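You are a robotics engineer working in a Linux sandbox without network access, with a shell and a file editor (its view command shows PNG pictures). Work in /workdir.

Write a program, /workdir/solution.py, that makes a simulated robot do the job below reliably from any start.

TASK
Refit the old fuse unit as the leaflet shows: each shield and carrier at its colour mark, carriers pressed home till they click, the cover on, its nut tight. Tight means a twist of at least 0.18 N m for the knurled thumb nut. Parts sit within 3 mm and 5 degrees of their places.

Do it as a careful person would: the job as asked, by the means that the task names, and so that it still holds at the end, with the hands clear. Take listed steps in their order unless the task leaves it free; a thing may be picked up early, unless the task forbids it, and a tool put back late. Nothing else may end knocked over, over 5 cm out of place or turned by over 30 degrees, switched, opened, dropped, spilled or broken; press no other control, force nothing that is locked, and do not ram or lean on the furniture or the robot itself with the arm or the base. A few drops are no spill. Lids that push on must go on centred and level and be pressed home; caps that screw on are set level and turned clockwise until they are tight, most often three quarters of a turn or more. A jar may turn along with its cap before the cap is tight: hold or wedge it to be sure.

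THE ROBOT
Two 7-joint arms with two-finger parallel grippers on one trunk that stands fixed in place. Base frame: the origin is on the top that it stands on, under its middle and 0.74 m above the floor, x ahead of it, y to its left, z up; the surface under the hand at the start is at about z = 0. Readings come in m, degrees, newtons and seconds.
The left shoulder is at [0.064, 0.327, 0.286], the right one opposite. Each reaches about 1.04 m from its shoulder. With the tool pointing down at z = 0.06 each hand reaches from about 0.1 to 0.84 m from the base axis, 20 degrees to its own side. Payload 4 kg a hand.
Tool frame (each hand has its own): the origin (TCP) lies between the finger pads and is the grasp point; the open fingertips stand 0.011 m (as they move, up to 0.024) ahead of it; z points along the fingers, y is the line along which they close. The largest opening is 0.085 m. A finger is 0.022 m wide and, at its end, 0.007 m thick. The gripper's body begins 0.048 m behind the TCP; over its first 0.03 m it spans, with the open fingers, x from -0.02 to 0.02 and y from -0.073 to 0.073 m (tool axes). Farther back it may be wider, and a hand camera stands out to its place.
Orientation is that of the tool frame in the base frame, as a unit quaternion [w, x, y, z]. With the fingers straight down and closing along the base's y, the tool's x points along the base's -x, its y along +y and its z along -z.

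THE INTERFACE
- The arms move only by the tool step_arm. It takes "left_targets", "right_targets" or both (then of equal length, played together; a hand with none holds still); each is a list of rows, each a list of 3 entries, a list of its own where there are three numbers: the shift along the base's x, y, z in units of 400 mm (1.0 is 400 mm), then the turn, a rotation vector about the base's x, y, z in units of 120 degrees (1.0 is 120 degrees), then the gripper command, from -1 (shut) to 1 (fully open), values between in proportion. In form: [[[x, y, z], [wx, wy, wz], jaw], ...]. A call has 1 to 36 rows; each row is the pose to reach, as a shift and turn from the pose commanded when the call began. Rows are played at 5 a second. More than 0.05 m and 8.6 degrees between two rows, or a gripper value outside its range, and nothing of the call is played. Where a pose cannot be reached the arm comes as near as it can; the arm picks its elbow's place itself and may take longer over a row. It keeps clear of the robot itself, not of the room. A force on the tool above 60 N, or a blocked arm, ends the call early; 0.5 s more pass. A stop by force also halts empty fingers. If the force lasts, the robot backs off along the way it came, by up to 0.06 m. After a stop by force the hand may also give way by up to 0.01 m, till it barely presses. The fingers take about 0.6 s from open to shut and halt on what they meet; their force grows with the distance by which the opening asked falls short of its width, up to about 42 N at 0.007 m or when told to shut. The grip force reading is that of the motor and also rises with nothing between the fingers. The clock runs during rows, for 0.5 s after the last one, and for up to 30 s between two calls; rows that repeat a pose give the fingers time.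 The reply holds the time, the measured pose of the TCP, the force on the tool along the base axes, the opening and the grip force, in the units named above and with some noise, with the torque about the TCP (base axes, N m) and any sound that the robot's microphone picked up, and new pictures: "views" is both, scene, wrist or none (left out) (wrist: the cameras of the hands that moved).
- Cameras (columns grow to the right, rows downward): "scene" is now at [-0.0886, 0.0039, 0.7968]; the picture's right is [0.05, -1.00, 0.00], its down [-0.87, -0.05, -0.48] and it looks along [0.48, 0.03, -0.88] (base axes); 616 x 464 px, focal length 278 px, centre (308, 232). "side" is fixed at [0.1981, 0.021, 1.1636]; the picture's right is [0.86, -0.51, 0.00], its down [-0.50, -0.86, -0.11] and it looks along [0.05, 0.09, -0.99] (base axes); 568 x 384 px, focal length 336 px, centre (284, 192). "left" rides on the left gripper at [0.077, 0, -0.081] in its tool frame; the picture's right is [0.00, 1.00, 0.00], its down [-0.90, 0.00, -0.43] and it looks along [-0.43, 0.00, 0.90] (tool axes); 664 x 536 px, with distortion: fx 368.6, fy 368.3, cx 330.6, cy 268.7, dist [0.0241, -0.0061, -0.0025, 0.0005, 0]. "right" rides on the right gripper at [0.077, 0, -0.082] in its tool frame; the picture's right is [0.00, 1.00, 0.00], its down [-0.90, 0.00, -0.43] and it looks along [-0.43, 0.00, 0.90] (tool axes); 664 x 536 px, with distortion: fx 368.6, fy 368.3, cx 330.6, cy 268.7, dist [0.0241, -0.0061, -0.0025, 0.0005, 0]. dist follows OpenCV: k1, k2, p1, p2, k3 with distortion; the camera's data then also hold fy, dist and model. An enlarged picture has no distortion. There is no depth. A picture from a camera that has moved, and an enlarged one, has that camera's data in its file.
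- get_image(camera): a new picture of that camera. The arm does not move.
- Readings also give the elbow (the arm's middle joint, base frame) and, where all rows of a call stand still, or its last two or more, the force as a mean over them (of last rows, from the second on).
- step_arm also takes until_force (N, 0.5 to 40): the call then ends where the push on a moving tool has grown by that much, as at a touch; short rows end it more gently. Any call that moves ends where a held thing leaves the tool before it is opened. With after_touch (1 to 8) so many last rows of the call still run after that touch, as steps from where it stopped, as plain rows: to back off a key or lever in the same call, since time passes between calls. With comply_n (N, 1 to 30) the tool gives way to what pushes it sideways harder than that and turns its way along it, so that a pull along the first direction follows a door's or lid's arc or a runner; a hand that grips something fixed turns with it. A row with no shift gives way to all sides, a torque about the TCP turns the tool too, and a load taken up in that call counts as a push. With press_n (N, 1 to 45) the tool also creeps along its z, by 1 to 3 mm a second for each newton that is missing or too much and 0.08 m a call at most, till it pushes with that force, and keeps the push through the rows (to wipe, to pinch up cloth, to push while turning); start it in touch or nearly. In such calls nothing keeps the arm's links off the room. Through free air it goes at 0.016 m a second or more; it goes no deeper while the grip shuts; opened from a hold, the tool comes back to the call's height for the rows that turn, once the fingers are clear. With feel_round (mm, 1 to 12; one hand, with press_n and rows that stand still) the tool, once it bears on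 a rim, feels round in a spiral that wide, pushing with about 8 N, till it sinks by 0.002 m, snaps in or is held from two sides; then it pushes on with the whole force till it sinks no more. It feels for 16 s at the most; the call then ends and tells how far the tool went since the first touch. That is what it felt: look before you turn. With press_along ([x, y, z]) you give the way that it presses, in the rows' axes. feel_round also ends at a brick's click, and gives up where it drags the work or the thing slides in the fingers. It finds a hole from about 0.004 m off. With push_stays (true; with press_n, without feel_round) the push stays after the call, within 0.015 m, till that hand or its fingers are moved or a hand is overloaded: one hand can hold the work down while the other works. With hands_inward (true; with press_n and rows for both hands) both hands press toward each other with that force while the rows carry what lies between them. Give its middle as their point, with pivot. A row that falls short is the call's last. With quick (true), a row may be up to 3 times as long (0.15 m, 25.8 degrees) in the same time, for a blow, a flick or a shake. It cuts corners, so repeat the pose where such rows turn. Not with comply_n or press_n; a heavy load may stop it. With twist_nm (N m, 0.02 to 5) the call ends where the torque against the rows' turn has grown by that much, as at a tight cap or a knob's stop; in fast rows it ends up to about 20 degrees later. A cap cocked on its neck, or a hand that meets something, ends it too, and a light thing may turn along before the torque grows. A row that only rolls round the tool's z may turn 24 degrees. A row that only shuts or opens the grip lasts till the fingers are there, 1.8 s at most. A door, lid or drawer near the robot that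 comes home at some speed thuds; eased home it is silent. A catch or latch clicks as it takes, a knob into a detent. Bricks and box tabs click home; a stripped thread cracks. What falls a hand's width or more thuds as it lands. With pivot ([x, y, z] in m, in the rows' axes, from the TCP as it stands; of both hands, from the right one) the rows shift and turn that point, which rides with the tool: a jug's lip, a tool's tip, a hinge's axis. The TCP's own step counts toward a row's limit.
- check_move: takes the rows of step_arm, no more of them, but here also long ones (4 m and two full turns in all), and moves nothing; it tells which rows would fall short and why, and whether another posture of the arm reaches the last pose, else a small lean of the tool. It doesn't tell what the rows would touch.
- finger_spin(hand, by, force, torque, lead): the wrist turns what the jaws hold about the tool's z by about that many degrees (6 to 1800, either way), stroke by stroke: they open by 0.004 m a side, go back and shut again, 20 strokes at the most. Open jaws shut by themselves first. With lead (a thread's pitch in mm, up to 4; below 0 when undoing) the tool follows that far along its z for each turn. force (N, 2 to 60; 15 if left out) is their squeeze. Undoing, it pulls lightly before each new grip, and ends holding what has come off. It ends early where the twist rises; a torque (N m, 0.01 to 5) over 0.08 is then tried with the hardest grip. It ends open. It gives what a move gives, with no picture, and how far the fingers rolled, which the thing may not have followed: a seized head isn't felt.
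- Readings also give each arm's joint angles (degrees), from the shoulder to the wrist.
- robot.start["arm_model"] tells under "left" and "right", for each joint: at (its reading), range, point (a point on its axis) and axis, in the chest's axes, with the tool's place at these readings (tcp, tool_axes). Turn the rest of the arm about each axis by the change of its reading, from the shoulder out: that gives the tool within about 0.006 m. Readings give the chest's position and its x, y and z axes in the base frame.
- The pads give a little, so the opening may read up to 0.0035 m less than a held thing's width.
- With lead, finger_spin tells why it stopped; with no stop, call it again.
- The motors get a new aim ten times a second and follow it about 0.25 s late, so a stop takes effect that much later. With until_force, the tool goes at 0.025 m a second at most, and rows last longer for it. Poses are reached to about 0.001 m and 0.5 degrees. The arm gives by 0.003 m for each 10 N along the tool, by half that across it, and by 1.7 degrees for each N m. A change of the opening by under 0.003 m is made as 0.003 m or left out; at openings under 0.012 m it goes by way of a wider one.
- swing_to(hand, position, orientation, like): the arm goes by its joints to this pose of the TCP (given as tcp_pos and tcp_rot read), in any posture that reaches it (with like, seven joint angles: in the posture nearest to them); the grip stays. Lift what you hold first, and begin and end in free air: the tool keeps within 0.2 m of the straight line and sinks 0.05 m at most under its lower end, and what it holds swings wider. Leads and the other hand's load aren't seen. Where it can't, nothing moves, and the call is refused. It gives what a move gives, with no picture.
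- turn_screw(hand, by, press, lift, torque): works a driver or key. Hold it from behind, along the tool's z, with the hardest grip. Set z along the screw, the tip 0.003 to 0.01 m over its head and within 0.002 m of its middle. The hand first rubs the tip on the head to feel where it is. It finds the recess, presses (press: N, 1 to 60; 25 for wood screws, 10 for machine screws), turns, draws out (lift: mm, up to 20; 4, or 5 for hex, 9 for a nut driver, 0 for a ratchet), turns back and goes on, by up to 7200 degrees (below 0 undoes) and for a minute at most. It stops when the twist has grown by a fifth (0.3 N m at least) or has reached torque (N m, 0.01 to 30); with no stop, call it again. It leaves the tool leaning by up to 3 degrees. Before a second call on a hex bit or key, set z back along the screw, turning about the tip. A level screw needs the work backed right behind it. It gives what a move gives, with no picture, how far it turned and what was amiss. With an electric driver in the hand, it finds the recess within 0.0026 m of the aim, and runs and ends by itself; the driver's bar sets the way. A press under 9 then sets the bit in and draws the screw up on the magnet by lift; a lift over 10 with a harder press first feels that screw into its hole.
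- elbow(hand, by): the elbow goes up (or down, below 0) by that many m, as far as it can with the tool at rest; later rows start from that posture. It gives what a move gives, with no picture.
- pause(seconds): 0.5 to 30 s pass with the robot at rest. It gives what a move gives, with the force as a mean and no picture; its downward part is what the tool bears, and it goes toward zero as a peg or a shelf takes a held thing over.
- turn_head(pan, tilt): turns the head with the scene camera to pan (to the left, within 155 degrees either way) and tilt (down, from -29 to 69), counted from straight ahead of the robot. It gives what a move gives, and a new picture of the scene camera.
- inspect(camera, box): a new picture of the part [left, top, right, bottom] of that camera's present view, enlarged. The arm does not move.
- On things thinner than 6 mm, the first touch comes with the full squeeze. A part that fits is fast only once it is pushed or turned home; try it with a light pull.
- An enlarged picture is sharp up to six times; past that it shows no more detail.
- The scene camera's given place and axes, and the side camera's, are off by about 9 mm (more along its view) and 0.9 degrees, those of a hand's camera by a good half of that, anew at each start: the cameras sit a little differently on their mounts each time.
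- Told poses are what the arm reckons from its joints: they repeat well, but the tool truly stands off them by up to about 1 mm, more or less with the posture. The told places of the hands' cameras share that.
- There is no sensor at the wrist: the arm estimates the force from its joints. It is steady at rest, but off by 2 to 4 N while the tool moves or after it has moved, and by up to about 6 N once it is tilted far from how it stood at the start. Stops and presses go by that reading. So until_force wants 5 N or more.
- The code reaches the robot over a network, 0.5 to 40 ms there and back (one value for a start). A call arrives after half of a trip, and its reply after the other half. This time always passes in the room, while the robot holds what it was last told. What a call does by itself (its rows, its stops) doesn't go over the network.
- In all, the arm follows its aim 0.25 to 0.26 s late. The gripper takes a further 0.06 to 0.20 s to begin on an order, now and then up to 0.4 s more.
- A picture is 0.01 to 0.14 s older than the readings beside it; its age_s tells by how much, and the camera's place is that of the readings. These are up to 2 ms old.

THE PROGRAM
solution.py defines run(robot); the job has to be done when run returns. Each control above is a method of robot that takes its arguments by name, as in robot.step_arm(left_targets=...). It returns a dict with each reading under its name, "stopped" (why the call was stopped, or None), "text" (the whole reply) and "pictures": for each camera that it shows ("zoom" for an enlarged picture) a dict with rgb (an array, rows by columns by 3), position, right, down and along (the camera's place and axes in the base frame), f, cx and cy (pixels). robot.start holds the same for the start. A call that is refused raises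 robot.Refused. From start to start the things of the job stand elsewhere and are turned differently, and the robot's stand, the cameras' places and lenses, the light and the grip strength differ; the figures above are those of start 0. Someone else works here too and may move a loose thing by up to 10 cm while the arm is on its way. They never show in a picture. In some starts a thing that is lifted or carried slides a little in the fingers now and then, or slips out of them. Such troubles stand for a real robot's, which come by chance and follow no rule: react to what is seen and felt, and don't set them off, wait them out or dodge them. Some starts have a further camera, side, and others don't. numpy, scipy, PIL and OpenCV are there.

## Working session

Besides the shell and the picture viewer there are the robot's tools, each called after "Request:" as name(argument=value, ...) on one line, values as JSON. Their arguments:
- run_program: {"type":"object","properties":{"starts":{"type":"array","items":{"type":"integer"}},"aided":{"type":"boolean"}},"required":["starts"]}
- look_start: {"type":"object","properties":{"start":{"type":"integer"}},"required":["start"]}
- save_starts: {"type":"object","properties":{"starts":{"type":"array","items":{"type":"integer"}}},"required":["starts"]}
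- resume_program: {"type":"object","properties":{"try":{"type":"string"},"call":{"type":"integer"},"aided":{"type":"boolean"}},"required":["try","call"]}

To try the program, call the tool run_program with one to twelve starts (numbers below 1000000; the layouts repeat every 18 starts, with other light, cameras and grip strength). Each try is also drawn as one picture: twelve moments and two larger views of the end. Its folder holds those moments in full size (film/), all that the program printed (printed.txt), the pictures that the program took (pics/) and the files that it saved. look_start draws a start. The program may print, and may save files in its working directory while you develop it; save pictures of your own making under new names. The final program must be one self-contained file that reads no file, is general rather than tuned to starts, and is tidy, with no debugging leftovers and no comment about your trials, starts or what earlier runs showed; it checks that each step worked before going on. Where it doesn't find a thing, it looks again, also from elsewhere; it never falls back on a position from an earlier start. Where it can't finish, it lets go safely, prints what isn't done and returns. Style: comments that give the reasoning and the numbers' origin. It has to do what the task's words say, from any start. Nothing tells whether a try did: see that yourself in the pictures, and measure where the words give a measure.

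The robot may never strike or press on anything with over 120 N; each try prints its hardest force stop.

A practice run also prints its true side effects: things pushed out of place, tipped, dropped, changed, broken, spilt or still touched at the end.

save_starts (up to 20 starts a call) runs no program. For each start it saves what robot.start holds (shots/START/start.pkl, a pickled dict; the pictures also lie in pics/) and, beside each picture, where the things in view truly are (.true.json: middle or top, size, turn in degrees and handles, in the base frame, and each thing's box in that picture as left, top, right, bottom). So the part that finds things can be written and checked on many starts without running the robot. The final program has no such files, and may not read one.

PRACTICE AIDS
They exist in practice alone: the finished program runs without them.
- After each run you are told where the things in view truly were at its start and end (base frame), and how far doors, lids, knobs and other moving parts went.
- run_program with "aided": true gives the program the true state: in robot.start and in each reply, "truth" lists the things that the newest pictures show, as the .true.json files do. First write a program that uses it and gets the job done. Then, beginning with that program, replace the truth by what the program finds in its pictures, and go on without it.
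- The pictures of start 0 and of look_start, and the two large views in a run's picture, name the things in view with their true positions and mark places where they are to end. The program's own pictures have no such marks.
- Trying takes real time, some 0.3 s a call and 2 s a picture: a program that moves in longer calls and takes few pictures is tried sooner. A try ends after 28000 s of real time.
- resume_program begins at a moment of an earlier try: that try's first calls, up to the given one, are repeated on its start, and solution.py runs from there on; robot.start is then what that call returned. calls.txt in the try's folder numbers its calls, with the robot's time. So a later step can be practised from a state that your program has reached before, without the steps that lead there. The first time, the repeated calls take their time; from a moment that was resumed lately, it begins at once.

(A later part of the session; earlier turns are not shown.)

```bash
cd /workdir && cat src/f_bench.py
```

```text
# ---------------------------------------------------------------------------- the workplace

CELL = 10 * MM
# Tints of the six colour marks, as View.tints gives them.
MARK_TINTS = {"white": (0.26, 0, 0.45), "grey": (0.24, 0.08, -0.1), "red": (1.4, -0.1, -1.1),
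              "green": (-0.5, -0.5, -0.15), "blue": (-0.8, 0.65, -0.5), "yellow": (0.42, -1.2, 0.25)}


class Bench:
    """All that has been seen of the table, and of the things on it."""

    def __init__(self, arms):
        self.arms = arms
        self.unit = self.leaflet = None
        self.things = []
        # A grid over the table: which cells belong to it, and which were seen to be bare.
        x, y = np.meshgrid(np.arange(-0.1, 0.76, CELL), np.arange(-1.1, 1.1, CELL), indexing="ij")
        self.cells = np.dstack([x, y, np.zeros_like(x)])
        self.table = np.ones(x.shape, bool)
        self.bare = np.zeros(x.shape, bool)

    def known(self, kind, colour=""):
        """The best sighting of a thing, or None."""
        return max((thing for thing in self.things if (thing.kind, thing.colour) == (kind, colour)),
                   key=lambda thing: (thing.seated, thing.match), default=None)

    def covered(self):
        return any(thing.seated and thing.kind is COVER for thing in self.things)

    def forget(self, thing):
        self.things = [other for other in self.things if other is not thing]

    def fixtures(self):
        """The mast, the arms' feet, the unit and the leaflet, each with a margin for its place."""
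        solids = placed(MAST + [solid for arm in self.arms for solid in arm.chain.foot], frame(), 6 * MM)
        if self.leaflet is None:
            # Before the first look: nothing is taller than the stud, but for the leaflet at the back.
            return solids + [box((0, 720), (-900, 900), (0, 110)), box((390, 720), (-900, 900), (0, 270))]
        return solids + placed(UNIT_SOLIDS, self.unit) + placed(LEAFLET_SOLIDS, self.leaflet, 15 * MM)

    def surroundings(self, but=None):
        """All that stands still, but for one thing."""
        return [TABLE, WALL] + self.fixtures() + [solid for thing in self.things if thing is not but
                                                  for solid in thing.solids(0 if thing.seated else 1 * MM)]

    def obstacles(self, arm, others, but=None):
        """What an arm must keep clear of, with the other arm in the posture `others`."""
        other, = (each for each in self.arms if each is not arm)
        return self.surroundings(but) + placed(other.chain.solids(others, FULL_OPENING), frame(), 25 * MM)

    def footprint(self, solids):
        """The cells under the solids."""
        mask = np.zeros(self.bare.shape, np.uint8)
        origin = self.cells[0, 0]
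        axes = np.array([self.cells[0, 1] - origin, self.cells[1, 0] - origin]) / CELL ** 2
        for solid in solids:
            fill(mask, cv2.convexHull(np.float32((solid.corners - origin) @ axes.T))[:, 0], 1)
        return mask > 0

    def standing(self):
        """The cells on which something is known to stand."""
        low = [solid for solid in self.fixtures() if solid.corners[:, 2].min() < 0.05]
        return self.footprint(low + [solid for thing in self.things for solid in thing.solids()])

    def within_reach(self):
        """The cells that an arm reaches with its tool pointing down, and from which it reaches the unit."""
        spans = [np.linalg.norm(self.cells[..., :2] - place[:2], axis=2)
                 for place in (self.unit[:3, 3], *(arm.chain.shoulder for arm in self.arms))]
        return (spans[0] < 0.75) & (np.minimum(spans[1], spans[2]) < 0.75)

    def unseen(self):
        """The patches of the table, large enough for a part, that no picture has shown."""
        behind_leaflet = box((0, 500), (-LEAFLET_HALF_WIDTH, LEAFLET_HALF_WIDTH), (0, 0)).at(self.leaflet)
        unseen = self.table & self.within_reach() & ~(self.bare | self.standing() | self.footprint([behind_leaflet]))
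        return cv2.morphologyEx(unseen.astype(np.uint8), cv2.MORPH_OPEN, np.ones((2, 2), np.uint8)) > 0

    def free_spots(self, room):
        """Places with so much bare table all round, and the room that each really has."""
        free = CELL * cv2.distanceTransform((self.bare & ~self.standing()).astype(np.uint8), cv2.DIST_L2, 5)
        spots, free = self.cells[::4, ::4], free[::4, ::4]
        return spots[free > room], free[free > room]

    def outline_table(self, view):
        """Take the table's extent from a view of all of it: the hull of its larger teal patches."""
        teal = cv2.morphologyEx(view.sample(view.table, self.cells).astype(np.uint8),
                                cv2.MORPH_OPEN, np.ones((7, 7), np.uint8))
        if teal.any():
            fill(teal, cv2.convexHull(cv2.findNonZero(teal))[:, 0], 1)
            self.table = teal > 0

    def follow_leaflet(self, view):
        """Find the leaflet in the head camera's whole picture, unless its last place fits that as well."""
        last, self.leaflet = self.leaflet, None
        classes = self.cleaned(view)
        self.leaflet = sight_leaflet(view, classes)

        def conflicts(pose):
            """How many pixels show the table within its outline, or white outside it."""
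            within = view.silhouette(placed(LEAFLET_SOLIDS, pose))
            return np.count_nonzero(np.where(within, classes == TEAL, classes == PALE))

        # With an arm before its foot, anything white may pass for it. A shift of 10 mm is about 600 pixels.
        if last is not None and (self.leaflet is None or conflicts(self.leaflet) > conflicts(last) - 600):
            self.leaflet = last

    def unit_outline(self, view):
        """The pixels that show the unit itself, rather than the cover on it."""
        cover = self.known(COVER).solids(-3 * MM) if self.covered() else []
        return view.silhouette(placed([CASE, BOARD], self.unit, 6 * MM)) & ~view.silhouette(cover)

    def may_bear_carrier(self, shield):
        """Whether a seated shield's own carrier is missing, or lies loose on it."""
        carrier = self.known(CARRIER, shield.colour)
        return carrier is None or (not carrier.seated and np.linalg.norm(carrier.place - shield.place) < 45 * MM)

    def cleaned(self, view):
        """The view's colour classes without what could be mistaken for a loose thing."""
        classes = view.classes.copy()
        on_table = np.zeros(classes.shape, np.uint8)
        columns, rows = cv2.convexHull(cv2.findNonZero(self.table.astype(np.uint8)))[:, 0].T
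        fill(on_table, view.hull(self.cells[rows, columns]), 1)
        robot = placed(MAST, frame(), 8 * MM) + [solid for arm in self.arms for solid in
                                                 arm.chain.foot + arm.chain.solids(arm.posture, arm.opening)]
        if self.leaflet is not None:
            corners = [solid.corners for solid in placed(LEAFLET_SOLIDS, self.leaflet, 8 * MM)]
            fill(on_table, view.hull(np.vstack(corners)), 0)
        classes[(view.silhouette(robot) | (on_table == 0)) & ~view.table] = UNKNOWN
        # At a flat angle, parts hide each other and their places are uncertain.
        classes[~view.steep(56 * DEG)] = UNKNOWN
        hidden = [solid.grown(1.5 * MM) for arm in self.arms for solid in arm.hand_solids()]
        hidden += placed([SWITCH, LEVER, *MARKS], self.unit, 2 * MM)
        classes[self.unit_outline(view) & np.isin(classes, (WOOD, BROWN))] = CREAM
        # With the cover on, the seated parts don't show, and the nut may sit on the stud.
        if not self.covered():
            hidden += placed([STUD], self.unit, 2 * MM)
            for thing in self.things:
                # A part may have fallen onto a seated one, so other colours stay.
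                if thing.seated and not (thing.kind is SHIELD and self.may_bear_carrier(thing)):
                    others = [hue for hue in HUES if hue != hue_of(thing)] + [PALE] * (hue_of(thing) in HUES)
                    classes[view.silhouette(thing.solids(2 * MM)) & ~np.isin(classes, others)] = FITTED
        classes[view.silhouette(hidden)] = UNKNOWN
        return classes

    def stands(self, view, kind, rest, pixel):
        """The ways in which a part that shows at this pixel may stand, one for each level that could bear it.

        Gives the place of its middle, the yaws that it may have there, and the odds.
        """
        height = kind.resting(rest, 0, 0, 0)[2, 3]
        upright = kind is CARRIER and rest is FLAT
        lopsided = kind is not SHIELD and (rest is ON_SIDE or rest is ON_END)
        yaws = [0] if kind is NUT and rest is not ON_END else np.arange(0, 360 if lopsided else 180, 12) * DEG
        # Only after a fall would a part stand on a narrow face, or lie on top of something.
        odds = 1 if rest is FLAT or (kind is CARRIER and rest is ON_SIDE) else 0.8
        # Levels are in millimetres over a top. A carrier's blades go 18 mm into the holder's slots,
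        # and a part bridges the gap between two fitted ones.
        supports = [(CASE.at(self.unit), [0], yaws)]
        supports += [(thing.solids()[0].grown(np.array([10 * MM * thing.seated, 0, 0])),
                      [-18, 0] if upright and thing.kind is HOLDER else [0], yaws)
                     for thing in self.things if thing.seated or thing.kind in (HOLDER, COVER)]
        if rest is FLAT:
            # In its seat, or another's; a carrier may not yet be pressed home.
            seats, levels = ([STUD], [-2.5]) if kind is NUT else (POCKETS, [-10, -4] if upright else [-4])
            supports += [(seat.at(self.unit), levels, rotation_vector(self.unit)[2:]) for seat in seats]
        on_table = view.ground(pixel, height)
        free = all(solid.grown(UP).distance(on_table) > 0 for solid, _, _ in supports)
        ways = {"table": (on_table, yaws, odds)} if free else {}
        for solid, levels, turns in supports:
            for level in levels:
                place = view.ground(pixel, solid.corners[:, 2].max() + level * MM + height)
                if solid.grown(UP).distance(place) < 3 * MM:
                    ways[round(place[2] / MM)] = place, turns, odds * (1 if level < 0 else 0.85)
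        return ways.values()

    def study(self, view, small=True):
        """Bring the list of things up to date with a view. Gives the things found in it."""
        classes = self.cleaned(view)
        self.bare |= view.sample(np.isin(classes, (TEAL, SHADE)), self.cells) & self.table
        evidence = classes.copy()
        large = [sight_large(view, classes, kind, self.known(kind)) for kind in (HOLDER, COVER)
                 if not (self.known(kind) and self.known(kind).seated)]
        found = self.merge(view, evidence, [thing for thing in large if thing], (HOLDER, COVER))
        if not small:
            return found
        # Wood and brown would pass for a carrier's brass blades; the cover's dull sheen and the unit's
        # cream would pass for a pale part.
        classes[self.unit_outline(view) & (classes == CREAM)] = SUPPORT
        sheen = np.isin(classes, (BROWN, PALE, CREAM)) & ((classes != CREAM) | (view.tints[..., 2] < 0.1))
        for kind, own in ((HOLDER, np.isin(classes, (WOOD, BROWN))), (COVER, sheen)):
            if self.known(kind):
                classes[view.silhouette(self.known(kind).solids(3 * MM)) & own] = SUPPORT
        # Yellow comes last, when the brass blades of the other carriers have been wiped out.
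        parts = [part for hue in (RED, GREEN, BLUE, PALE, YELLOW) for part in
                 sight_parts(view, classes, self.stands, hue, (SHIELD, CARRIER) + (NUT,) * (hue == YELLOW))]
        # Where the brass nut mirrors the light, its top looks like wood, or as pale as the unit's face.
        classes[np.isin(classes, (WOOD, CREAM)) & ~self.unit_outline(view)] = YELLOW
        parts += sight_parts(view, classes, self.stands, YELLOW, (NUT,))
        return found + self.merge(view, evidence, parts, (SHIELD, CARRIER, NUT))

    def merge(self, view, classes, found, kinds):
        """Weigh new sightings against old ones of these kinds; drop what is seen to be gone."""
        seated = [thing for thing in self.things if thing.seated]
        fresh = [new for new in found
                 if not any(old.kind is new.kind and apart(old.pose, new.pose)[0] < 8 * MM for old in seated)]
        for old in [thing for thing in self.things if thing.kind in kinds and not thing.seated]:
            own = hue_of(old)
            table = {**dict.fromkeys((TEAL, WOOD) if own == PALE else (TEAL, SHADE, WOOD, CREAM), -1), own: 1}
            filled, shown = coverage(view, layers(classes, table)[..., 0], old.solids()[:1])
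            rivals = [new for new in fresh if hue_of(new) == own and (
                old.kind in (HOLDER, COVER) or np.linalg.norm(new.place - old.place) < 30 * MM)]
            if shown > 0.4 and filled < -0.5:
                self.forget(old)
            elif any(new.trust > 0.7 * old.trust for new in rivals):
                self.forget(old)
                for new in rivals:
                    new.add_shades(old.shades)
            else:
                for new in rivals:
                    fresh.remove(new)
                    old.add_shades(new.shades)
        self.things += fresh
        self.drop_doubles(0.6)
        return found

    def drop_doubles(self, below):
        """There is one of each part. A second sighting may be its pale twin, but a faint one is a mistake."""
        self.things = [thing for thing in self.things
                       if thing.match > below or thing is self.known(thing.kind, thing.colour)]

    def screens(self):
        """What may hide the unit's edges or a part's."""
        return (placed([STUD, SWITCH, LEVER], self.unit, 1 * MM)
                + [solid.grown(1.5 * MM) for arm in self.arms for solid in arm.hand_solids()])

    def measure_unit(self, view):
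        """The unit's pose as this view has it, which takes in the small errors of the arm's posture.

        The parts that are in their seats count with it, in place of the edges that they cover.
        """
        seated = [(thing.kind, inverse(self.unit) @ thing.pose) for thing in self.things if thing.seated]
        edges = UNIT_EDGES
        for kind, pose in seated:
            body = kind.solids[0].at(pose)
            covered = signed_distance(edges["point"], body.pose, body.half, np.asarray(False)) < 3 * MM
            edges = np.concatenate([edges[~covered], moved_edges(kind.edges, pose)])
        cores = [core for kind, pose in seated for core in placed(kind.cores, pose)]
        loose = self.screens() + [solid for thing in self.things if not thing.seated for solid in thing.solids(1 * MM)]
        pose, share = fit_edges(view, edges, self.unit, spread_of((1, 1, 0.4), (0.15, 0.15, 0.2)),
                                lambda at: placed(cores, at) + loose)
        if share < 0.4:
            raise Setback("the unit cannot be made out")
        return pose

    def read_marks(self, views):
        """The colours of the six ways: the one-to-one match with the marks' tints."""
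        costs = np.zeros((len(MARKS), len(MARK_TINTS)))
        for view, (row, mark) in itertools.product(views, enumerate(MARKS)):
            inner = mark.at(self.unit).grown(np.array([-3, -2.5, 0]) * MM)
            if view.inside(view.pixels(inner.corners)).all():
                tint = np.median(view.tints[view.silhouette([inner])], 0)
                costs[row] += np.linalg.norm(np.array(list(MARK_TINTS.values())) - tint, axis=1)
        return [list(MARK_TINTS)[column] for column in linear_sum_assignment(costs)[1]]


def hue_of(thing):
    """The colour class of a thing's body."""
    by_kind = {HOLDER: WOOD, COVER: BROWN, NUT: YELLOW}
    return by_kind.get(thing.kind) or {name: hue for hue, name in HUES.items()}.get(thing.colour, PALE)
```

```bash
cd /workdir && cat src/i_job.py
```

```text
# ---------------------------------------------------------------------------- the job

THREAD_PITCH = 0.8   # millimetres; the nut goes down 5.4 mm in 6.7 turns
TIGHTENING = 0.25    # N m; the job asks for 0.18
SEATED = 1.6 * MM    # how far off its seat's height a part may feel; the arm itself is off by up to 1 mm


def in_seat(kind, pose, seat):
    """Whether a part stands upright within a seat's outline, either way round, at whatever height."""
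    step = inverse(seat) @ pose
    upright = abs(step[2, 2]) if kind.reversible else step[2, 2]
    return np.linalg.norm(step[:2, 3]) < 4 * MM and upright > math.cos(6 * DEG)


class Job(Scout):
    """Takes the parts, one by one, to their seats."""

    def __init__(self, robot):
        super().__init__(robot)
        self.colours = None      # of the six ways
        self.felt = [-0.5 * MM]  # how high over their seats fitted parts have felt; the pads give by this much
        self.attempt = None      # the arm, and the tool pose that it is now making for

    def seat(self, kind, colour):
        way = WAYS[self.colours.index(colour)] * MM if colour else 0
        return self.bench.unit @ frame((way, 0, kind.seat_height))

    def undone(self):
        """The parts that are not yet fitted, in the leaflet's order."""
        return [part for part in PARTS if not (self.bench.known(*part) and self.bench.known(*part).seated)]

    # ------------------------------------------------------------------------ taking a part

    def come_over(self, thing, move):
        arm = move.pick.arm
        self.attempt = arm, thing.pose @ inverse(move.pick.grip.pose)
        arm.set_fingers(move.pick.opening)
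        self.travel(arm, move.start)

    def approach(self, thing, seat):
        """Bring a hand over a part, and see it there with a hand's camera. Gives the part and its move."""
        part = thing.kind, thing.colour
        move = self.planner.next_move(thing, seat)
        for _ in range(4):
            self.come_over(thing, move)
            # The part may have been moved in the meantime, so only what is seen now counts.
            before, before.match = thing, 0.0
            seen = self.bench.study(move.pick.arm.look())
            if not any(each is self.bench.known(*part) and each.match > FAINT for each in seen):
                self.peek(before.place)
            self.bench.forget(before)
            thing = self.find(*part)
            move = self.planner.next_move(thing, seat)
            if np.linalg.norm(thing.place - before.place) < 25 * MM:
                self.come_over(thing, move)
                return thing, move
        raise Setback(f"the {thing} is not seen in the same place twice")

    def take(self, thing, pick):
        """Come down round a part, grip it and lift it."""
        arm, tool = pick.arm, thing.pose @ inverse(pick.grip.pose)
        arm.line(frame(pick.lift) @ tool)
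        if not arm.dip(tool):
            raise Setback(f"the fingers met something by the {thing}")
        arm.settle(tool)
        arm.set_fingers(0)
        if abs(arm.opening - pick.grip.width) > 2.5 * MM:
            arm.set_fingers(pick.opening)
            raise Setback(f"the fingers did not close on the {thing}")
        # The pads have centred and squared it; along them it sits where the hand really came to.
        held = pick.grip.pose.copy()
        held[[0, 2], 3] = (inverse(arm.pose) @ thing.pose)[[0, 2], 3]
        self.bench.forget(thing)
        arm.load, arm.grip = thing, replace(pick.grip, pose=held)
        self.measure_load(arm, arm.look(), lifted=False)
        arm.retreat()

    def measure_load(self, arm, view, lifted=True):
        """Find how the load now sits in the fingers. Gives how far it has slid and turned, if it shows."""
        before = arm.grip.pose
        held = fit_load(view, arm.load.kind, arm.pose, before, arm.opening, lifted)
        if held is None:
            return math.inf, math.inf
        arm.grip = replace(arm.grip, pose=held)
        return apart(before, held)

    # ------------------------------------------------------------------------ putting it down

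    def carry(self, arm, move):
        self.attempt = arm, move.goal @ inverse(arm.grip.pose)
        self.travel(arm, move.end)

    def height_over(self, arm, goal):
        return (arm.pose @ arm.grip.pose)[2, 3] - goal[2, 3]

    def lower(self, arm, goal, hover, force=TOUCH):
        """Lower the load toward a goal until it bears."""
        tool = goal @ inverse(arm.grip.pose)
        arm.line(raised(tool, RISE))
        # The arm strays by up to 1 mm on its way; a halt just before the touch takes that out.
        if arm.dip(raised(tool, hover)):
            arm.settle(raised(tool, hover))
            arm.dip(raised(arm.pose, -hover), force, stride=3 * MM)
            arm.bear_down(force)

    def let_go(self, arm):
        thing = arm.unload()
        self.bench.things.append(thing)
        arm.set_fingers(arm.grip.width + SPARES[-1])
        arm.retreat()
        return thing

    def stand_down(self, arm, goal):
        """Stand the load on a free spot."""
        # Where it can't be seen how the load sits, it may hang lower than it did.
        slack = 5 * MM if self.measure_load(arm, arm.look())[0] < math.inf else 20 * MM
        self.lower(arm, goal, slack)
        if self.height_over(arm, goal) > slack:
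            self.bench.bare &= np.linalg.norm(self.bench.cells - goal[:3, 3], axis=2) > 0.06
            raise Setback(f"the spot for the {arm.load} is not free")
        self.let_go(arm)

    def aim(self, arm, goal):
        """Measure the load and its seat in one view, so that the camera's errors cancel. Gives the seat."""
        thing, view = arm.load, arm.look()
        slid, turned = self.measure_load(arm, view)
        # A crooked grip would tilt the fingers onto the unit; the nut must lie on the wrist's axis.
        if slid > 8 * MM or turned > (3 if thing.kind is NUT else 10) * DEG:
            raise Setback(f"the {thing} has slid in the fingers")
        if thing.kind is COVER:
            return goal    # it hides the unit
        error = self.bench.measure_unit(view) @ inverse(self.bench.unit)
        if thing.kind is CARRIER:
            # Its blades go through the shield, which has half a millimetre of play in its pocket.
            shield = error @ self.bench.known(SHIELD, thing.colour).pose
            pose, share = fit_thing(view, SHIELD, shield, spread_of((0.6, 0.6, 0.1), (0.1, 0.1, 0.6)),
                                    self.bench.screens())
            error = pose @ inverse(shield) @ error if share > 0.4 else error
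        return error @ goal

    def enter(self, arm, goal):
        """Bring the load into its seat, by sight and then by feel."""
        kind = arm.load.kind
        entered = kind.bears + max(SEATED, (kind.misses - kind.bears) / 4 * (kind is CARRIER))
        # The slots' chamfers guide the blades only under a firmer push.
        force = 14 if kind is CARRIER else TOUCH
        for _ in range(3):
            self.lower(arm, self.aim(arm, goal), kind.misses + 4 * MM, force)
            if entered < self.height_over(arm, goal) < kind.misses + 3 * MM:
                arm.bear_down(force, rows=6, feel_round=3)
            if kind is COVER and SEATED / 2 < self.height_over(arm, goal) < 5 * MM:
                # An end may ride on one of the ribs that flank it; a turn to and fro lets it drop.
                arm.rows(np.outer([0.5, 1, 0.5, 0, -0.5, -1, -0.5, 0, 0], [0, 0, 0, 0, 0, DEG]), press_n=force)
            if self.height_over(arm, goal) > entered:
                # It may be in all the same, and have slid down in the fingers on the way.
                self.measure_load(arm, arm.look())
            if self.height_over(arm, goal) < entered:
                return
            arm.retreat()
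        raise Setback(f"the {arm.load} does not go in")

    # ------------------------------------------------------------------------ driving it home

    def check(self, arm, thing, seat):
        """Make sure by sight that a part is in its seat, now that the hand has left it."""
        pose, share = fit_thing(arm.look(), thing.kind, raised(seat, thing.kind.bears),
                                spread_of((2, 2, 2), (0.5, 0.5, 2)), self.bench.screens())
        if share < 0.4 or not in_seat(thing.kind, pose, seat) or apart(pose, seat)[1] > 4 * DEG:
            arm.fallen = thing
            self.bench.forget(thing)
            raise Setback(f"the {thing} is not in its seat")

    def start_thread(self, arm):
        """Give the nut a first turn about its own axis, so that it is on the thread when the hand leaves it."""
        nut = nudged(arm.pose @ arm.grip.pose, spread_of((0, 0, 0), (0, 0, -45)))
        arm.line(nut @ inverse(arm.grip.pose), press_n=5)

    def screw_down(self, arm, seat):
        """Spin the nut down its thread and tighten it."""
        # The fingertips stay 4 mm over the cover; the pads are long enough for all of the nut's way.
        place = seat[:3, 3] + (tip_reach(2 * NUT.half[0]) - NUT.grip_depth) * UP
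        postures = self.planner.spinning_postures(arm, place)
        if not len(postures):
            raise Setback(f"the {arm.side} arm has no room to turn the nut")
        opening = 2 * NUT.half[0] + 10 * MM
        arm.set_fingers(opening)
        self.travel(arm, postures[0])
        tool = frame_of(place, arm.pose[:3, 0], -UP)
        arm.line(raised(tool, RISE))
        # Left to itself, finger_spin winds the wrist to its limit, which swings the elbow far aside.
        # So it is asked for one stroke at a time; the thread takes about 20.
        for stroke in range(32):
            if not arm.dip(tool):
                raise Setback("the fingers met something by the nut")
            # A weak grip may slip on the tight nut before the twist is reached; then a little less will do.
            arm.call(self.robot.finger_spin, hand=arm.side, by=120, lead=THREAD_PITCH,
                     torque=TIGHTENING if stroke < 26 else 0.2)
            # It is tight when a whole new stroke meets the twist at once.
            if "rose to the torque" in arm.reply["text"] and arm.reply["fingers rolled"] < 25:
                break
        else:
            raise Setback("the nut does not come tight")
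        # The wrist's torque reading wanders by 0.15 N m, so turn on until the hardest grip slips.
        arm.line(tool)
        arm.set_fingers(0)
        arm.shift((0, 0, 0), (0, 0, -90 * DEG))
        arm.set_fingers(opening)
        arm.retreat()

    def press(self, arm, kind, seat):
        """Press on a part's top with the shut fingertips. Gives how high it then stands over its seat."""
        top = carried(seat, (22 * MM * (kind is COVER), 0, kind.half[2]))    # between stud and handle
        tool = frame_of(top + tip_reach(0) * UP, arm.pose[:3, 0], -UP)
        arm.set_fingers(0)
        arm.line(raised(tool, arm.pose[2, 3] - tool[2, 3]))
        arm.dip(raised(tool, kind.bears))
        arm.bear_down(TOUCH)

        def height():
            # What all parts have in common is an error in the unit's height, not in theirs.
            return arm.pose[2, 3] - tool[2, 3] - np.median(self.felt)

        # Push fits take up to 45 N. A carrier that gives no click under all of that, and yet stands
        # at its seat's height, has clicked before. Other parts only get a second, firmer touch.
        unlatched = kind is CARRIER
        for force in (25, 35, 45, 45) if unlatched else (14,):
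            if height() < kind.bears + 4 * MM and (unlatched or height() > SEATED / 2):
                arm.bear_down(force, rows=8)
                unlatched &= "snap" not in str(arm.reply.get("heard"))
        found = height()
        arm.retreat()
        return found

    def secure(self, arm, thing, seat):
        """With the empty hand over a part that is in its seat: see that it is, and drive it home."""
        self.check(arm, thing, seat)
        if thing.kind is NUT:
            self.screw_down(arm, seat)
        height = self.press(arm, thing.kind, seat)
        if not -2 * SEATED < height < SEATED:
            raise Setback(f"the {thing} stands {height / MM:.1f} mm over its seat")
        self.felt.append(height + np.median(self.felt))
        thing.pose, thing.seated = seat, True
        self.planner.failed.clear()

    # ------------------------------------------------------------------------ the whole job

    def advance(self, kind, colour):
        """Move a part on by one step: to its seat if it can go there, else to a free spot."""
        self.glance()
        seat, thing = self.seat(kind, colour), self.find(kind, colour)
        if in_seat(kind, thing.pose, seat) and thing.place[2] < seat[2, 3] + kind.bears + 2.5 * MM:
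            move = self.planner.next_move(thing, seat)
            self.come_over(thing, move)
            self.secure(move.pick.arm, thing, seat)
            return
        thing, move = self.approach(thing, seat)
        arm = move.pick.arm
        self.take(thing, move.pick)
        self.glance()
        self.carry(arm, move)
        if not move.final:
            self.stand_down(arm, move.goal)
            return
        self.enter(arm, move.goal)
        if kind is NUT:
            self.start_thread(arm)
        self.let_go(arm)
        self.secure(arm, thing, seat)

    def note(self, reason):
        """Tell of a setback, and keep the planner from making for the same pose again."""
        print(f"Trying again: {reason}")
        if self.attempt:
            self.planner.failed.append(self.attempt)
        self.attempt = None

    def empty(self, arm):
        """Bring a hand back into free air, and stand its load on a free spot."""
        for _ in range(5):
            try:
                arm.retreat()
                if arm.load:
                    self.glance()
                    move = self.planner.way_down(arm, self.seat(arm.load.kind, arm.load.colour))
                    if move is None:
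                        raise Setback(f"no free spot for the {arm.load}")
                    self.carry(arm, move)
                    self.stand_down(arm, move.goal)
                return
            except TROUBLES as reason:
                self.note(reason)
        # With no way to a chosen spot, the load is set down gently on whatever is right below it.
        below = np.linalg.norm((self.bench.cells - arm.pose[:3, 3])[..., :2], axis=2) < 0.05
        if not arm.load or not below.any() or not self.bench.table[below].all():
            raise Setback(f"the {arm.side} hand cannot be brought clear")
        arm.dip(raised(arm.pose, -arm.pose[2, 3]))
        self.let_go(arm)

    def recover(self):
        """After a setback: get the hands empty and clear, and look for what has fallen."""
        for arm in self.arms:
            self.empty(arm)
            fallen, arm.fallen = arm.fallen, None
            if fallen:
                self.peek(fallen.place * [1, 1, 0])

    def work(self):
        """Fit the parts kind by kind, the nearest to the hand at work first.

        A part that gives trouble waits until the others have had their turn. But one that has
        fallen on the unit, or may have, would be in their way, and gets three more tries at once.
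        """
        moves, setbacks = dict.fromkeys(PARTS, 0), dict.fromkeys(PARTS, 0)

        def rank(part):
            thing = self.bench.known(*part)
            if thing is None or BOARD.at(self.bench.unit).grown(UP).distance(thing.place) < 0:
                return setbacks[part] - 3, 0
            arm = max(self.arms, key=lambda each: effort(each.posture, self.planner.parked[each]))
            return setbacks[part], np.linalg.norm(thing.place - arm.pose[:3, 3])

        while undone := self.undone():
            part = min((part for part in undone if part[0] is undone[0][0]), key=rank)
            if setbacks[part] > 8:
                return
            try:
                if setbacks[part] > 1:
                    self.survey()
                self.advance(*part)
                # No part takes more than four moves, unless something on the table has been misread.
                moves[part] += 1
                if moves[part] > 3 and part in self.undone():
                    raise Setback(f"the {name_of(*part)} gets no nearer to its seat")
            except TROUBLES as reason:
                self.note(reason)
                setbacks[part] += 1
                self.recover()

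    def do(self):
        for _ in range(3):
            try:
                self.colours = self.prepare()
                break
            except TROUBLES as reason:
                self.note(reason)
        else:
            return
        self.work()
        self.park(self.arms)


def run(robot):
    job = Job(robot)
    try:
        job.do()
    except TROUBLES as reason:
        print(f"Stopped: {reason}")
    undone = [name_of(*part) for part in job.undone()]
    print("Not done: " + ", ".join(undone) if undone else "The fuse unit is refitted.")
```

```bash
cd /workdir && cat t36.py t37.py x2.py; cat mkres2.py
```

```text
# why no pick: t36.py run start snap
from sv import *
from sv import _thing_o
import collections
sc,v,d=snap(rundir(sys.argv[1],sys.argv[2]),sys.argv[3]); p=sc.planner; b=sc.bench
t0=_thing_o(d['thing']); t=b.known(t0.kind,t0.colour); K=t.kind
L=inverse(b.leaflet)@t.pose
print(short(t),'in leaflet frame',(L[:3,3]*1e3).round(),'long axis',L[:3,1].round(2),'up',L[:3,2].round(2),'unit frame',((inverse(b.unit)@t.pose)[:3,3]*1e3).round())
S=b.surroundings(but=t); R=[]
for g in grips_of(t,[TABLE],range(-70,71,10)):
    if not any(True for _ in p.stances(K,g)): continue
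    tool=t.pose@inverse(g.pose); G=gaps(balls_at(hand_balls(g.width+SPARES[-1]),tool[None]),S[1:])[:,0]; i=np.argmin(G)
    n=[len(a.chain.postures(tool)) for a in b.arms]
    R.append((round(G[i]*1e3,1),round(g.lean/DEG),round(g.width*1e3),round(float(g.flaw),1),n,(S[1+i].half*1e3).round().tolist(),tool[:3,2].round(1).tolist(),tool[:3,0].round(1).tolist()))
for r in sorted(R,key=lambda r:-r[0])[:3]+sorted([r for r in R if sum(r[4])],key=lambda r:-r[0])[:3]: print('  ',r)
from sv import *
for run in sorted(glob.glob('/workdir/runs/02[01]_start*')):
    a=load(sorted(glob.glob(run+'/s*_advance.pkl'))[0])
    f=sorted(glob.glob(run+'/s*_glance.pkl'))[0]; sc,v,d=snap(run,os.path.basename(f)[1:4]); b=sc.bench
    T=[x for g in sorted(glob.glob(run+'/s*_glance.pkl'))[:3] for x in load(g)['truth'] if 'leaflet' in x['name']]
    if not T: continue
    T=T[0]
    yaw=(T.get('turn',T.get('yaw',T.get('turn_deg',0)))+90)*DEG
    true=yawed(yaw,[*T['centre'][:2],0])@frame((-.0965,0,0))
    def err(P): E=inverse(true)@P; return f"{E[0,3]*1e3:5.1f} {E[1,3]*1e3:5.1f} {E[2,3]*1e3:5.1f} {rotation_vector(E)[2]/DEG:4.1f}"
    old=b.leaflet; b.leaflet=None; b.follow_leaflet(v)
    print(run[-11:],'kept',err(old),'| fresh',err(b.leaflet))
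print(T)
# dev only: recovery practice. Lets each part go once, on the last stretch of its way to the seat.
_SEED=1; _DONE=set(); _KINDS_DROP=('shield','carrier','cover','nut')
_carry=Job.carry
def _carry2(j,arm,move):
    key=str(arm.load)
    if not move.final or key in _DONE or arm.load.kind.name not in _KINDS_DROP: return _carry(j,arm,move)
    _DONE.add(key); g=np.random.default_rng([_SEED,_S['start'],len(_DONE)])
    j.attempt=arm,move.goal@inverse(arm.grip.pose); j.park([j.planner.other(arm)])
    solids=j.bench.obstacles(arm,j.planner.other(arm).posture,but=arm.load)+[CLUTTER]
    route=[arm.posture]+arm.route(arm.posture,move.end,arm.balls(),solids,1000)
    for q in route[1:-1]: arm.swing(q)
    L=np.linspace(route[-2],route[-1],60); P=arm.chain.forward(L)[0][:,:3,3]
    d=np.linalg.norm((P-P[-1])[:,:2],axis=1); k=np.argmin(np.abs(d-g.uniform(0,.14)))
    if k>0: arm.swing(L[k])
    w=min(arm.opening+.008,.085)
    j.robot.step_arm(**{arm.side+'_targets':[[[0,0,0],[0,0,0],2*w/.085-1]]*3})
    print('DROP',key,(inverse(j.bench.unit)@arm.pose@arm.grip.pose)[:3,3]*1e3)
    arm.rows(np.zeros((2,6)))
    raise Setback('TEST: still held')
Job.carry=_carry2
_note=Job.note
def _note2(j,reason):
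    if 'left the fingers' in str(reason):
        _log.write(f'quiet: {reason}\n')
        if j.attempt: j.planner.failed.append(j.attempt)
        j.attempt=None
    else: _note(j,reason)
Job.note=_note2
def _body(j):
    # stop after the kinds that this practice is about
    first=j.undone()[0][0]; und=j.undone
    j.undone=lambda: [p for p in und() if p[0] is first or first is COVER]
    j.work(); print("The end",[name_of(*p) for p in j.undone()])
# mkres2.py run:start:snap ... (snap 'a' = first advance, 'c' = first carrier, 'v' = cover) -> res.py holding all those states
import sys,glob,pickle,base64,zlib,re
A=[]
for arg in sys.argv[1:]:
    r,s,i=arg.split(':'); run=f'/workdir/runs/{int(r):03d}_start{s}'
    if not i.isdigit():
        i=re.search(r'\[s(\d+) c\d+ t\d+\] === advance .*'+dict(a='shield',c='carrier',v='cover',n='nut')[i],open(run+'/log.txt').read()).group(1)
    d=pickle.load(open(glob.glob(f'{run}/s{int(i):03d}_*.pkl')[0],'rb')); d['view']=None; d['truth']=None
    a=pickle.load(open(sorted(glob.glob(f'{run}/s*_advance.pkl'))[0],'rb'))
    st=pickle.load(open(f'{run}/start.pkl','rb')); st.pop('truth',None)
    A.append((d,st,a['colours'],a['head'],int(s))); print(arg,'resume at call',d['calls'],'t',round(d['t'],1))
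blob=base64.b64encode(zlib.compress(pickle.dumps(A))).decode()
open('/workdir/res.py','w').write(f'''
import base64 as _b64, zlib as _zl
_ALL=_pk.loads(_zl.decompress(_b64.b64decode("{blob}")))
def _resume(robot):
    r=_Robot(robot); rep=r.pause(seconds=0.5)
    _D,_ST,_COL,_HEAD,_S['start']=min(_ALL,key=lambda a:sum(np.abs(np.degrees(x['posture'])-rep[s+'_joint angles']).sum() for x,s in zip(a[0]['bench']['arms'],('left','right')))+abs(a[0]['t']-rep['time_s'])*.01)
    r.start=_ST; j=Job(r); bench_o(j.bench,_D['bench']); j.colours,j.head_correction=_COL,_HEAD
    for a in j.arms: a.read(rep)
    return j
def _body(j): j.work(); j.park(j.arms); print("The end",[name_of(*p) for p in j.undone()])
def run(robot):
    import traceback
    try: _body(_resume(robot))
    except Exception: _print(traceback.format_exc()[-900:])
''')
```

```bash
cd /workdir && cat src/c_arm.py; grep -n "LEAFLET" src/*.py
```

```text
# ---------------------------------------------------------------------------- the arms

FULL_OPENING = 85 * MM
PAD_HALF_WIDTH = 11 * MM
TOUCH = 8            # newtons; ends a guarded move, and is well over the force reading's 2 to 4 N of error
CLEAR = 1.5 * MM     # the least that the hand keeps from anything, on top of that thing's own margin


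def tip_reach(opening):
    """How far the fingertips stand ahead of the TCP.

    They swing on a link; this arc gives the stated 11 mm when open and 24 mm at the most.
    """
    return math.sqrt((57.15 * MM) ** 2 - (opening / 2 - 5.4 * MM) ** 2) - 32.5 * MM


def finger_solids(opening):
    """Tips, pads and knuckles in the tool frame: stated sizes, the rest from pictures."""
    tip, inner = tip_reach(opening) / MM, opening / 2 / MM
    return [box((-width, width), (side * inner, side * (inner + thickness)), z)
            for side in (-1, 1)
            for width, thickness, z in ((11, 7, (tip - 7, tip)), (11, 13, (tip - 40, tip - 6)),
                                        (18, 31, (-60, tip - 40)))]


# The gripper's body, its neck, a plug on the neck, the camera and the camera's housing.
PALM = [box((-20, 20), (-73, 73), (-95, -48)), post(42, (-200, -90)),
        box((-53, -30), (-18, 18), (-125, -80)), box((60, 101), (-17, 17), (-118, -77)),
        box((35, 83), (-46, 46), (-186, -138))]
PALM_BALLS = np.vstack([solid.balls() for solid in PALM])

# Upper arm, forearm and wrist run between these joints. The links are 46 mm in radius; the
# rest is for their bends and for the elbow, whose place the arm picks by itself.
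LINKS = ((1, 3, 0.068), (3, 5, 0.062), (5, 6, 0.054))


@lru_cache
def hand_balls(opening, kind=None, grip=None):
    """The hand, and a thing of this kind in this grip, as balls in the tool frame."""
    load = placed(kind.solids, grip.pose) if kind else []
    return np.vstack([PALM_BALLS] + [solid.balls() for solid in finger_solids(opening) + load])


def balls_at(balls, poses):
    middles = np.einsum("nij,bj->nbi", poses[:, :3, :3], balls[:, :3]) + poses[:, None, :3, 3]
    return np.concatenate([middles, np.broadcast_to(balls[:, 3:], (*middles.shape[:2], 1))], 2)


class Chain:
    """One arm's kinematics from the robot's own arm model. A posture is seven joint angles."""

    def __init__(self, start, side):
        model = start["arm_model"][side]
        axes = np.array(start["chest axes"])
        chest = frame_of(start["chest position"], axes[0], axes[2])
        self.home, self.limits = np.radians(model["at"]), np.radians(model["range"])
        self.points = carried(chest, model["point"])
        self.axes = normed(np.array(model["axis"]) @ chest[:3, :3].T)
        self.tool = chest @ frame_of(model["tcp"], model["tool_axes"][0], model["tool_axes"][2])
        # With all joints at zero the arm stands straight up, which shows its lengths.
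        self.upright, joints, axes = (value[0] for value in self.forward(np.zeros(7)))
        self.signs = np.sign(axes.sum(1))
        self.shoulder = np.array([*joints[0, :2], joints[1, 2]])
        self.lengths = np.diff([*joints[[1, 3, 5], 2], self.upright[2, 3]])

    def forward(self, postures):
        """For each posture the tool's pose, a point on each joint, and each joint's axis."""
        turns = np.atleast_2d(postures) - self.home
        poses = np.tile(np.eye(4), (len(turns), 1, 1))
        joints, axes = np.empty((2, len(turns), 7, 3))
        for index, (point, axis) in enumerate(zip(self.points, self.axes)):
            joints[:, index] = poses[:, :3, :3] @ point + poses[:, :3, 3]
            axes[:, index] = poses[:, :3, :3] @ axis
            step = Rotation.from_rotvec(turns[:, index, None] * axis).as_matrix()
            poses[:, :3, :3] = poses[:, :3, :3] @ step
            poses[:, :3, 3] = joints[:, index] - poses[:, :3, :3] @ point
        return poses @ self.tool, joints, axes

    def follow(self, postures, pose):
        """Bring postures to a near pose with the least joint motion; tell which got there."""
        for _ in range(5):
            poses, joints, axes = self.forward(postures)
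            turns = Rotation.from_matrix(pose[:3, :3] @ poses[:, :3, :3].transpose(0, 2, 1))
            misses = np.hstack([pose[:3, 3] - poses[:, :3, 3], 0.3 * turns.as_rotvec()])
            rates = np.concatenate([np.cross(axes, poses[:, None, :3, 3] - joints), 0.3 * axes], 2)
            damped = rates.transpose(0, 2, 1) @ rates + 1e-5 * np.eye(6)
            postures = postures + (rates @ np.linalg.solve(damped, misses[..., None]))[..., 0]
        return postures, np.linalg.norm(misses, axis=1) < 0.2 * MM

    def slack(self, postures):
        """How far the tightest joint is from where it should stop.

        Near a limit the arm would swing its elbow elsewhere, so 4 degrees are kept from it.
        The elbow's bend follows from the reach alone, and may come closer.
        """
        spare = np.minimum(postures - self.limits[:, 0], self.limits[:, 1] - postures)
        return (spare - np.array([4, 4, 4, 0.7, 4, 4, 4]) * DEG).min(-1)

    def postures(self, pose):
        """Postures for a tool pose, with the elbow up or swung aside by up to 60 degrees."""
        upper, fore, hand = self.lengths
        wrist = pose[:3, 3] - hand * pose[:3, 2] - self.shoulder
        span = np.linalg.norm(wrist)
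        # The elbow's limit keeps the wrist 0.243 m from the shoulder.
        if not 0.245 < span < upper + fore - 0.01:
            return np.zeros((0, 7))
        above, aside, toward = frame_of((0, 0, 0), UP, wrist)[:3, :3].T
        along = (span ** 2 + upper ** 2 - fore ** 2) / (2 * span)
        swings = np.arange(-60, 61, 20)[:, None] * DEG
        elbows = along * toward + math.sqrt(upper ** 2 - along ** 2) * (
            np.cos(swings) * above + np.sin(swings) * aside)
        hinges = normed(np.cross(elbows, wrist - elbows))
        first, second = (np.stack([np.cross(hinges, link), hinges, link], 2)
                         for link in (normed(elbows), normed(wrist - elbows)))
        bend = np.full((len(swings), 1), math.acos(first[0, :, 2] @ second[0, :, 2]))
        last = second.transpose(0, 2, 1) @ pose[:3, :3] @ self.upright[:3, :3].T
        found = np.vstack([np.hstack([shoulder, bend, roll])
                           for shoulder in self.ball_joint(first) for roll in self.ball_joint(last)])
        # That ignores the few millimetres of offset between the links; follow() takes them up.
        found, reached = self.follow(found * self.signs, pose)
        found = (found + math.pi) % (2 * math.pi) - math.pi
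        # Keeping the shoulder's turn and both links' rolls small keeps all postures in one family,
        # with short ways between them, and none that reaches round behind the mast.
        untwisted = (np.abs(found[:, [0, 2, 4]]) < np.array([128, 92, 120]) * DEG).all(1)
        return found[reached & untwisted & (self.slack(found) > 0)]

    @staticmethod
    def ball_joint(turns):
        """The two sets of roll, bend, roll angles that give each rotation."""
        angles = np.column_stack([np.arctan2(turns[:, 1, 2], turns[:, 0, 2]),
                                  np.arccos(np.clip(turns[:, 2, 2], -1, 1)),
                                  np.arctan2(turns[:, 2, 1], -turns[:, 2, 0])])
        return angles, angles * [1, -1, 1] + [math.pi, 0, math.pi]

    def link_balls(self, joints):
        """The links as balls, for each set of joint points, from the middle of the upper arm on."""
        shares = np.linspace(1 / 6, 1, 6)[:, None]
        links = [np.concatenate([joints[:, [start]] * (1 - shares) + joints[:, [end]] * shares,
                                 np.full((len(joints), len(shares), 1), radius)], 2)
                 for start, end, radius in LINKS]
        return np.concatenate(links, 1)[:, 2:]

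    def solids(self, posture, opening):
        """The moving part of the arm as solids."""
        pose, joints, _ = (value[0] for value in self.forward(posture))
        links = [rod(joints[start], joints[end], radius).grown(np.array([0, 0, 0.05]))
                 for start, end, radius in LINKS]
        return links + placed(PALM + finger_solids(opening), pose)

    @cached_property
    def foot(self):
        """The column under the shoulder, with the socket block at its back."""
        return placed([post(49, (0, 200)), box((-72, 0), (-40, 40), (0, 90)), post(64, (200, 335))],
                      frame((*self.shoulder[:2], 0)))


def effort(start, ends):
    """The cost of going from one posture to others.

    The longest joint travel sets the time; an elbow that ends swung aside costs extra.
    """
    travel = np.abs(ends - start)
    return travel.max(-1) + 0.2 * travel.sum(-1) + 0.5 * np.abs(ends[..., 2])


class Arm:
    """One arm: its readings, its moves and what it holds."""

    def __init__(self, robot, side):
        self.robot, self.side, self.chain = robot, side, Chain(robot.start, side)
        self.asked_opening = FULL_OPENING
        self.load = None           # the Thing in the fingers
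        self.grip = None           # how it is held
        self.fallen = None         # a Thing that has left the fingers, where it was last held
        self.refuge = None         # the pose in free air from which the hand has come down
        self.correction = None     # from the camera's told place to its true one
        self.random = np.random.default_rng(0)
        self.read(robot.start)
        # Where the camera sits on the tool, as told; it gives the tool's pose for a picture.
        self.mount = inverse(self.pose) @ camera_pose(robot.start["pictures"][side])

    def read(self, reply):
        w, x, y, z = reply[f"{self.side}_tcp_rot"]
        self.pose = frame(reply[f"{self.side}_tcp_pos"], Rotation.from_quat([x, y, z, w]).as_rotvec())
        self.posture = np.radians(reply[f"{self.side}_joint angles"])
        self.opening = reply[f"{self.side}_gripper_width"]
        self.reply = reply

    def call(self, control, **arguments):
        """Run a control, and raise a Setback if it is refused or if the load is gone after it."""
        try:
            self.read(control(**arguments))
        except self.robot.Refused as reason:
            raise Refusal(f"refused: {reason}") from None
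        # The pads give by up to 3.5 mm; less than that, and the fingers have shut on nothing.
        if self.load and self.opening < self.grip.width - 5 * MM:
            self.fallen = self.unload()
            raise Setback(f"the {self.fallen} left the fingers")

    def unload(self):
        thing, self.load = self.load, None
        thing.pose = self.pose @ self.grip.pose
        return thing

    def rows(self, steps, **options):
        """Play rows, each a shift and a rotation vector from the pose now commanded."""
        jaw = 2 * self.asked_opening / FULL_OPENING - 1
        rows = [[[float(value) / 0.4 for value in step[:3]],
                 [float(value) / (120 * DEG) for value in step[3:]], float(jaw)] for step in steps]
        self.call(self.robot.step_arm, **{f"{self.side}_targets": rows}, **options)

    def shift(self, offset, turn=(0, 0, 0), stride=25 * MM, **options):
        """Move in a straight line, and rest for a row so that the arm catches up."""
        count = math.ceil(max(np.linalg.norm(offset) / stride, np.linalg.norm(turn) / (7 * DEG), 1))
        shares = np.append(np.linspace(0, 1, min(count, 35) + 1)[1:], 1)
        self.rows(shares[:, None] * np.append(offset, turn), **options)

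    def line(self, pose, **options):
        self.shift(pose[:3, 3] - self.pose[:3, 3], rotation_vector(pose @ inverse(self.pose)), **options)

    def settle(self, pose):
        """Take out the last of the miss at a pose; the joints stick, and stop up to 1 mm short."""
        for _ in range(3):
            distance, angle = apart(self.pose, pose)
            if distance < 0.25 * MM and angle < 0.2 * DEG:
                return
            self.line(pose)

    def dip(self, pose, force=TOUCH, **options):
        """Go toward a pose until something is met; retreat() leads back. Tells whether it got there."""
        self.refuge = self.pose if self.refuge is None else self.refuge
        self.line(pose, until_force=force, **options)
        return apart(self.pose, pose)[0] < 2.5 * MM

    def bear_down(self, force, rows=4, **options):
        """Push straight down with a force; the push ends with the call."""
        self.rows(np.zeros((rows, 6)), press_n=force, press_along=[0, 0, -1], **options)

    def retreat(self):
        refuge, self.refuge = self.refuge, None
        if refuge is not None:
            self.line(refuge)

    def set_fingers(self, opening):
        if min(opening, FULL_OPENING) != self.asked_opening:
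            self.asked_opening = min(opening, FULL_OPENING)
            self.rows(np.zeros((2, 6)))

    def look(self):
        """A new view from the hand's camera, which also tells where the tool now stands."""
        view = View(self.robot.get_image(camera=self.side)["pictures"][self.side], self.correction)
        self.pose = view.told @ inverse(self.mount)
        return view

    def hand_solids(self):
        """The fingers and their load, where they are now."""
        load = placed(self.load.kind.solids, self.grip.pose) if self.load else []
        return placed(finger_solids(self.opening) + load, self.pose)

    def balls(self):
        return hand_balls(self.opening, self.load.kind, self.grip) if self.load else hand_balls(self.opening)

    def reach(self, pose, lift, balls, solids):
        """Postures with the tool shifted off a pose by `lift`, from which it can go straight there."""
        levels = np.array([frame(share * lift) @ pose for share in np.linspace(1, 0, 4)])
        if gaps(balls_at(balls, levels), solids).min() < CLEAR:
            return np.zeros((0, 7))
        tops = track = self.chain.postures(levels[0])
        if not len(tops):
            return tops
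        room = np.full(len(tops), np.inf)
        for level in levels:
            track, good = self.chain.follow(track, level)
            good &= (self.chain.slack(track) > 0) & (np.abs(track - tops).max(1) < 35 * DEG)
            links = self.chain.link_balls(self.chain.forward(track)[1])
            room = np.minimum(room, np.where(good, gaps(links, solids).min(0), -1))
        # Postures that are much more cramped than the best are left out.
        return tops[room > np.clip(0.7 * room.max(), 0, 20 * MM)]

    def clearances(self, postures, balls, solids):
        """For each posture and each solid, how far the arm stays from it."""
        poses, joints, _ = self.chain.forward(postures)
        return np.minimum(gaps(balls_at(balls, poses), solids), gaps(self.chain.link_balls(joints), solids)).T

    def route(self, start, goal, balls, solids, tries):
        """Postures that lead to the goal along straight joint lines clear of the solids.

        The shortest ways are tried first; after so many tries it gives None.
        """
        ends = np.array([start, goal])
        # 12 mm to spare, except round solids that the ends themselves are nearer to.
        wanted = np.minimum(12 * MM, self.clearances(ends, balls, solids).min(0) - 1 * MM)

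        def clear(first, last):
            count = 2 + int(np.abs(last - first).max() / (2 * DEG))
            return (self.clearances(np.linspace(first, last, count), balls, solids) > wanted).all()

        if clear(start, goal):
            return [goal]
        # Ways round: the direct way with the arm raised high, where the wrist is free to turn; the
        # direct way lifted by several heights; and postures scattered about those and about the ends.
        stops = []
        for posture in np.linspace(start, goal, 5):
            stops += [np.array([share * posture[0], *np.radians([20, 0, 80]), *posture[4:]]) for share in (1, 0.5)]
            pose = self.chain.forward(posture)[0][0]
            for height in (0.04, 0.09, 0.16, 0.25):
                posture = self.chain.follow(posture, raised(pose, height))[0][0]
                stops.append(posture)
        scatter = self.random.normal
        stops = np.vstack([stops, *(scatter([*stops, *ends.repeat(10, 0)], size * DEG) for size in (8, 15, 25, 35))])
        stops = stops[(self.chain.slack(stops) > 0) & (self.clearances(stops, balls, solids) > wanted).all(1)]
        nodes = np.vstack([ends, stops])
        # A short way for the tool is also a low one, so that a load that slips doesn't fall far.
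        tools = self.chain.forward(nodes)[0][:, :3, 3]
        costs = effort(nodes[:, None], nodes[None]) ** 1.2 + 0.5 + 5 * np.linalg.norm(tools[:, None] - tools, axis=2)
        for _ in range(tries):
            previous = dijkstra(costs, indices=1, return_predecessors=True)[1]
            if previous[0] < 0:
                break
            path = [0]
            while path[-1] != 1:
                path.append(previous[path[-1]])
            blocked = next((leg for leg in zip(path, path[1:]) if not clear(*nodes[list(leg)])), None)
            if blocked is None:
                return list(nodes[path[1:]])
            costs[blocked] = costs[blocked[::-1]] = np.inf
        return None

    def swing(self, goal):
        """Go along the straight joint line to a posture."""
        poses = self.chain.forward(np.linspace(self.posture, goal, 15))[0]
        path = poses[:, :3, 3]
        x, y, z, w = Rotation.from_matrix(poses[-1, :3, :3]).as_quat().tolist()
        # swing_to keeps the tool within 0.2 m of the straight line and at most 0.05 m under its lower
        # end. A line that strays farther is halved, and so is a long one that is refused all the same.
        stray = np.linalg.norm(path - np.linspace(path[0], path[-1], 15), axis=1).max()
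        halve = stray > 0.17 or path[:, 2].min() < min(path[0, 2], path[-1, 2]) - 0.04
        if not halve:
            try:
                self.call(self.robot.swing_to, hand=self.side, position=path[-1].tolist(),
                          orientation=[w, x, y, z], like=np.degrees(goal).tolist())
            except Refusal:
                halve = np.abs(goal - self.posture).max() > 20 * DEG
                if not halve:
                    raise
        if halve:
            self.swing((self.posture + goal) / 2)
            self.swing(goal)
        distance, angle = apart(self.pose, poses[-1])
        if distance > 10 * MM or angle > 3 * DEG:
            raise Setback(f"the {self.side} arm stopped short")
src/b_models.py:167:LEAFLET_HALF_WIDTH = 210
src/b_models.py:168:LEAFLET_SOLIDS = [box((-2, 2), (-LEAFLET_HALF_WIDTH, LEAFLET_HALF_WIDTH), (0, math.hypot(run, 265)))
src/e_find.py:25:    width = LEAFLET_HALF_WIDTH
src/f_bench.py:41:        return solids + placed(UNIT_SOLIDS, self.unit) + placed(LEAFLET_SOLIDS, self.leaflet, 15 * MM)
src/f_bench.py:75:        behind_leaflet = box((0, 500), (-LEAFLET_HALF_WIDTH, LEAFLET_HALF_WIDTH), (0, 0)).at(self.leaflet)
src/f_bench.py:101:            within = view.silhouette(placed(LEAFLET_SOLIDS, pose))
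src/f_bench.py:127:            corners = [solid.corners for solid in placed(LEAFLET_SOLIDS, self.leaflet, 8 * MM)]
```

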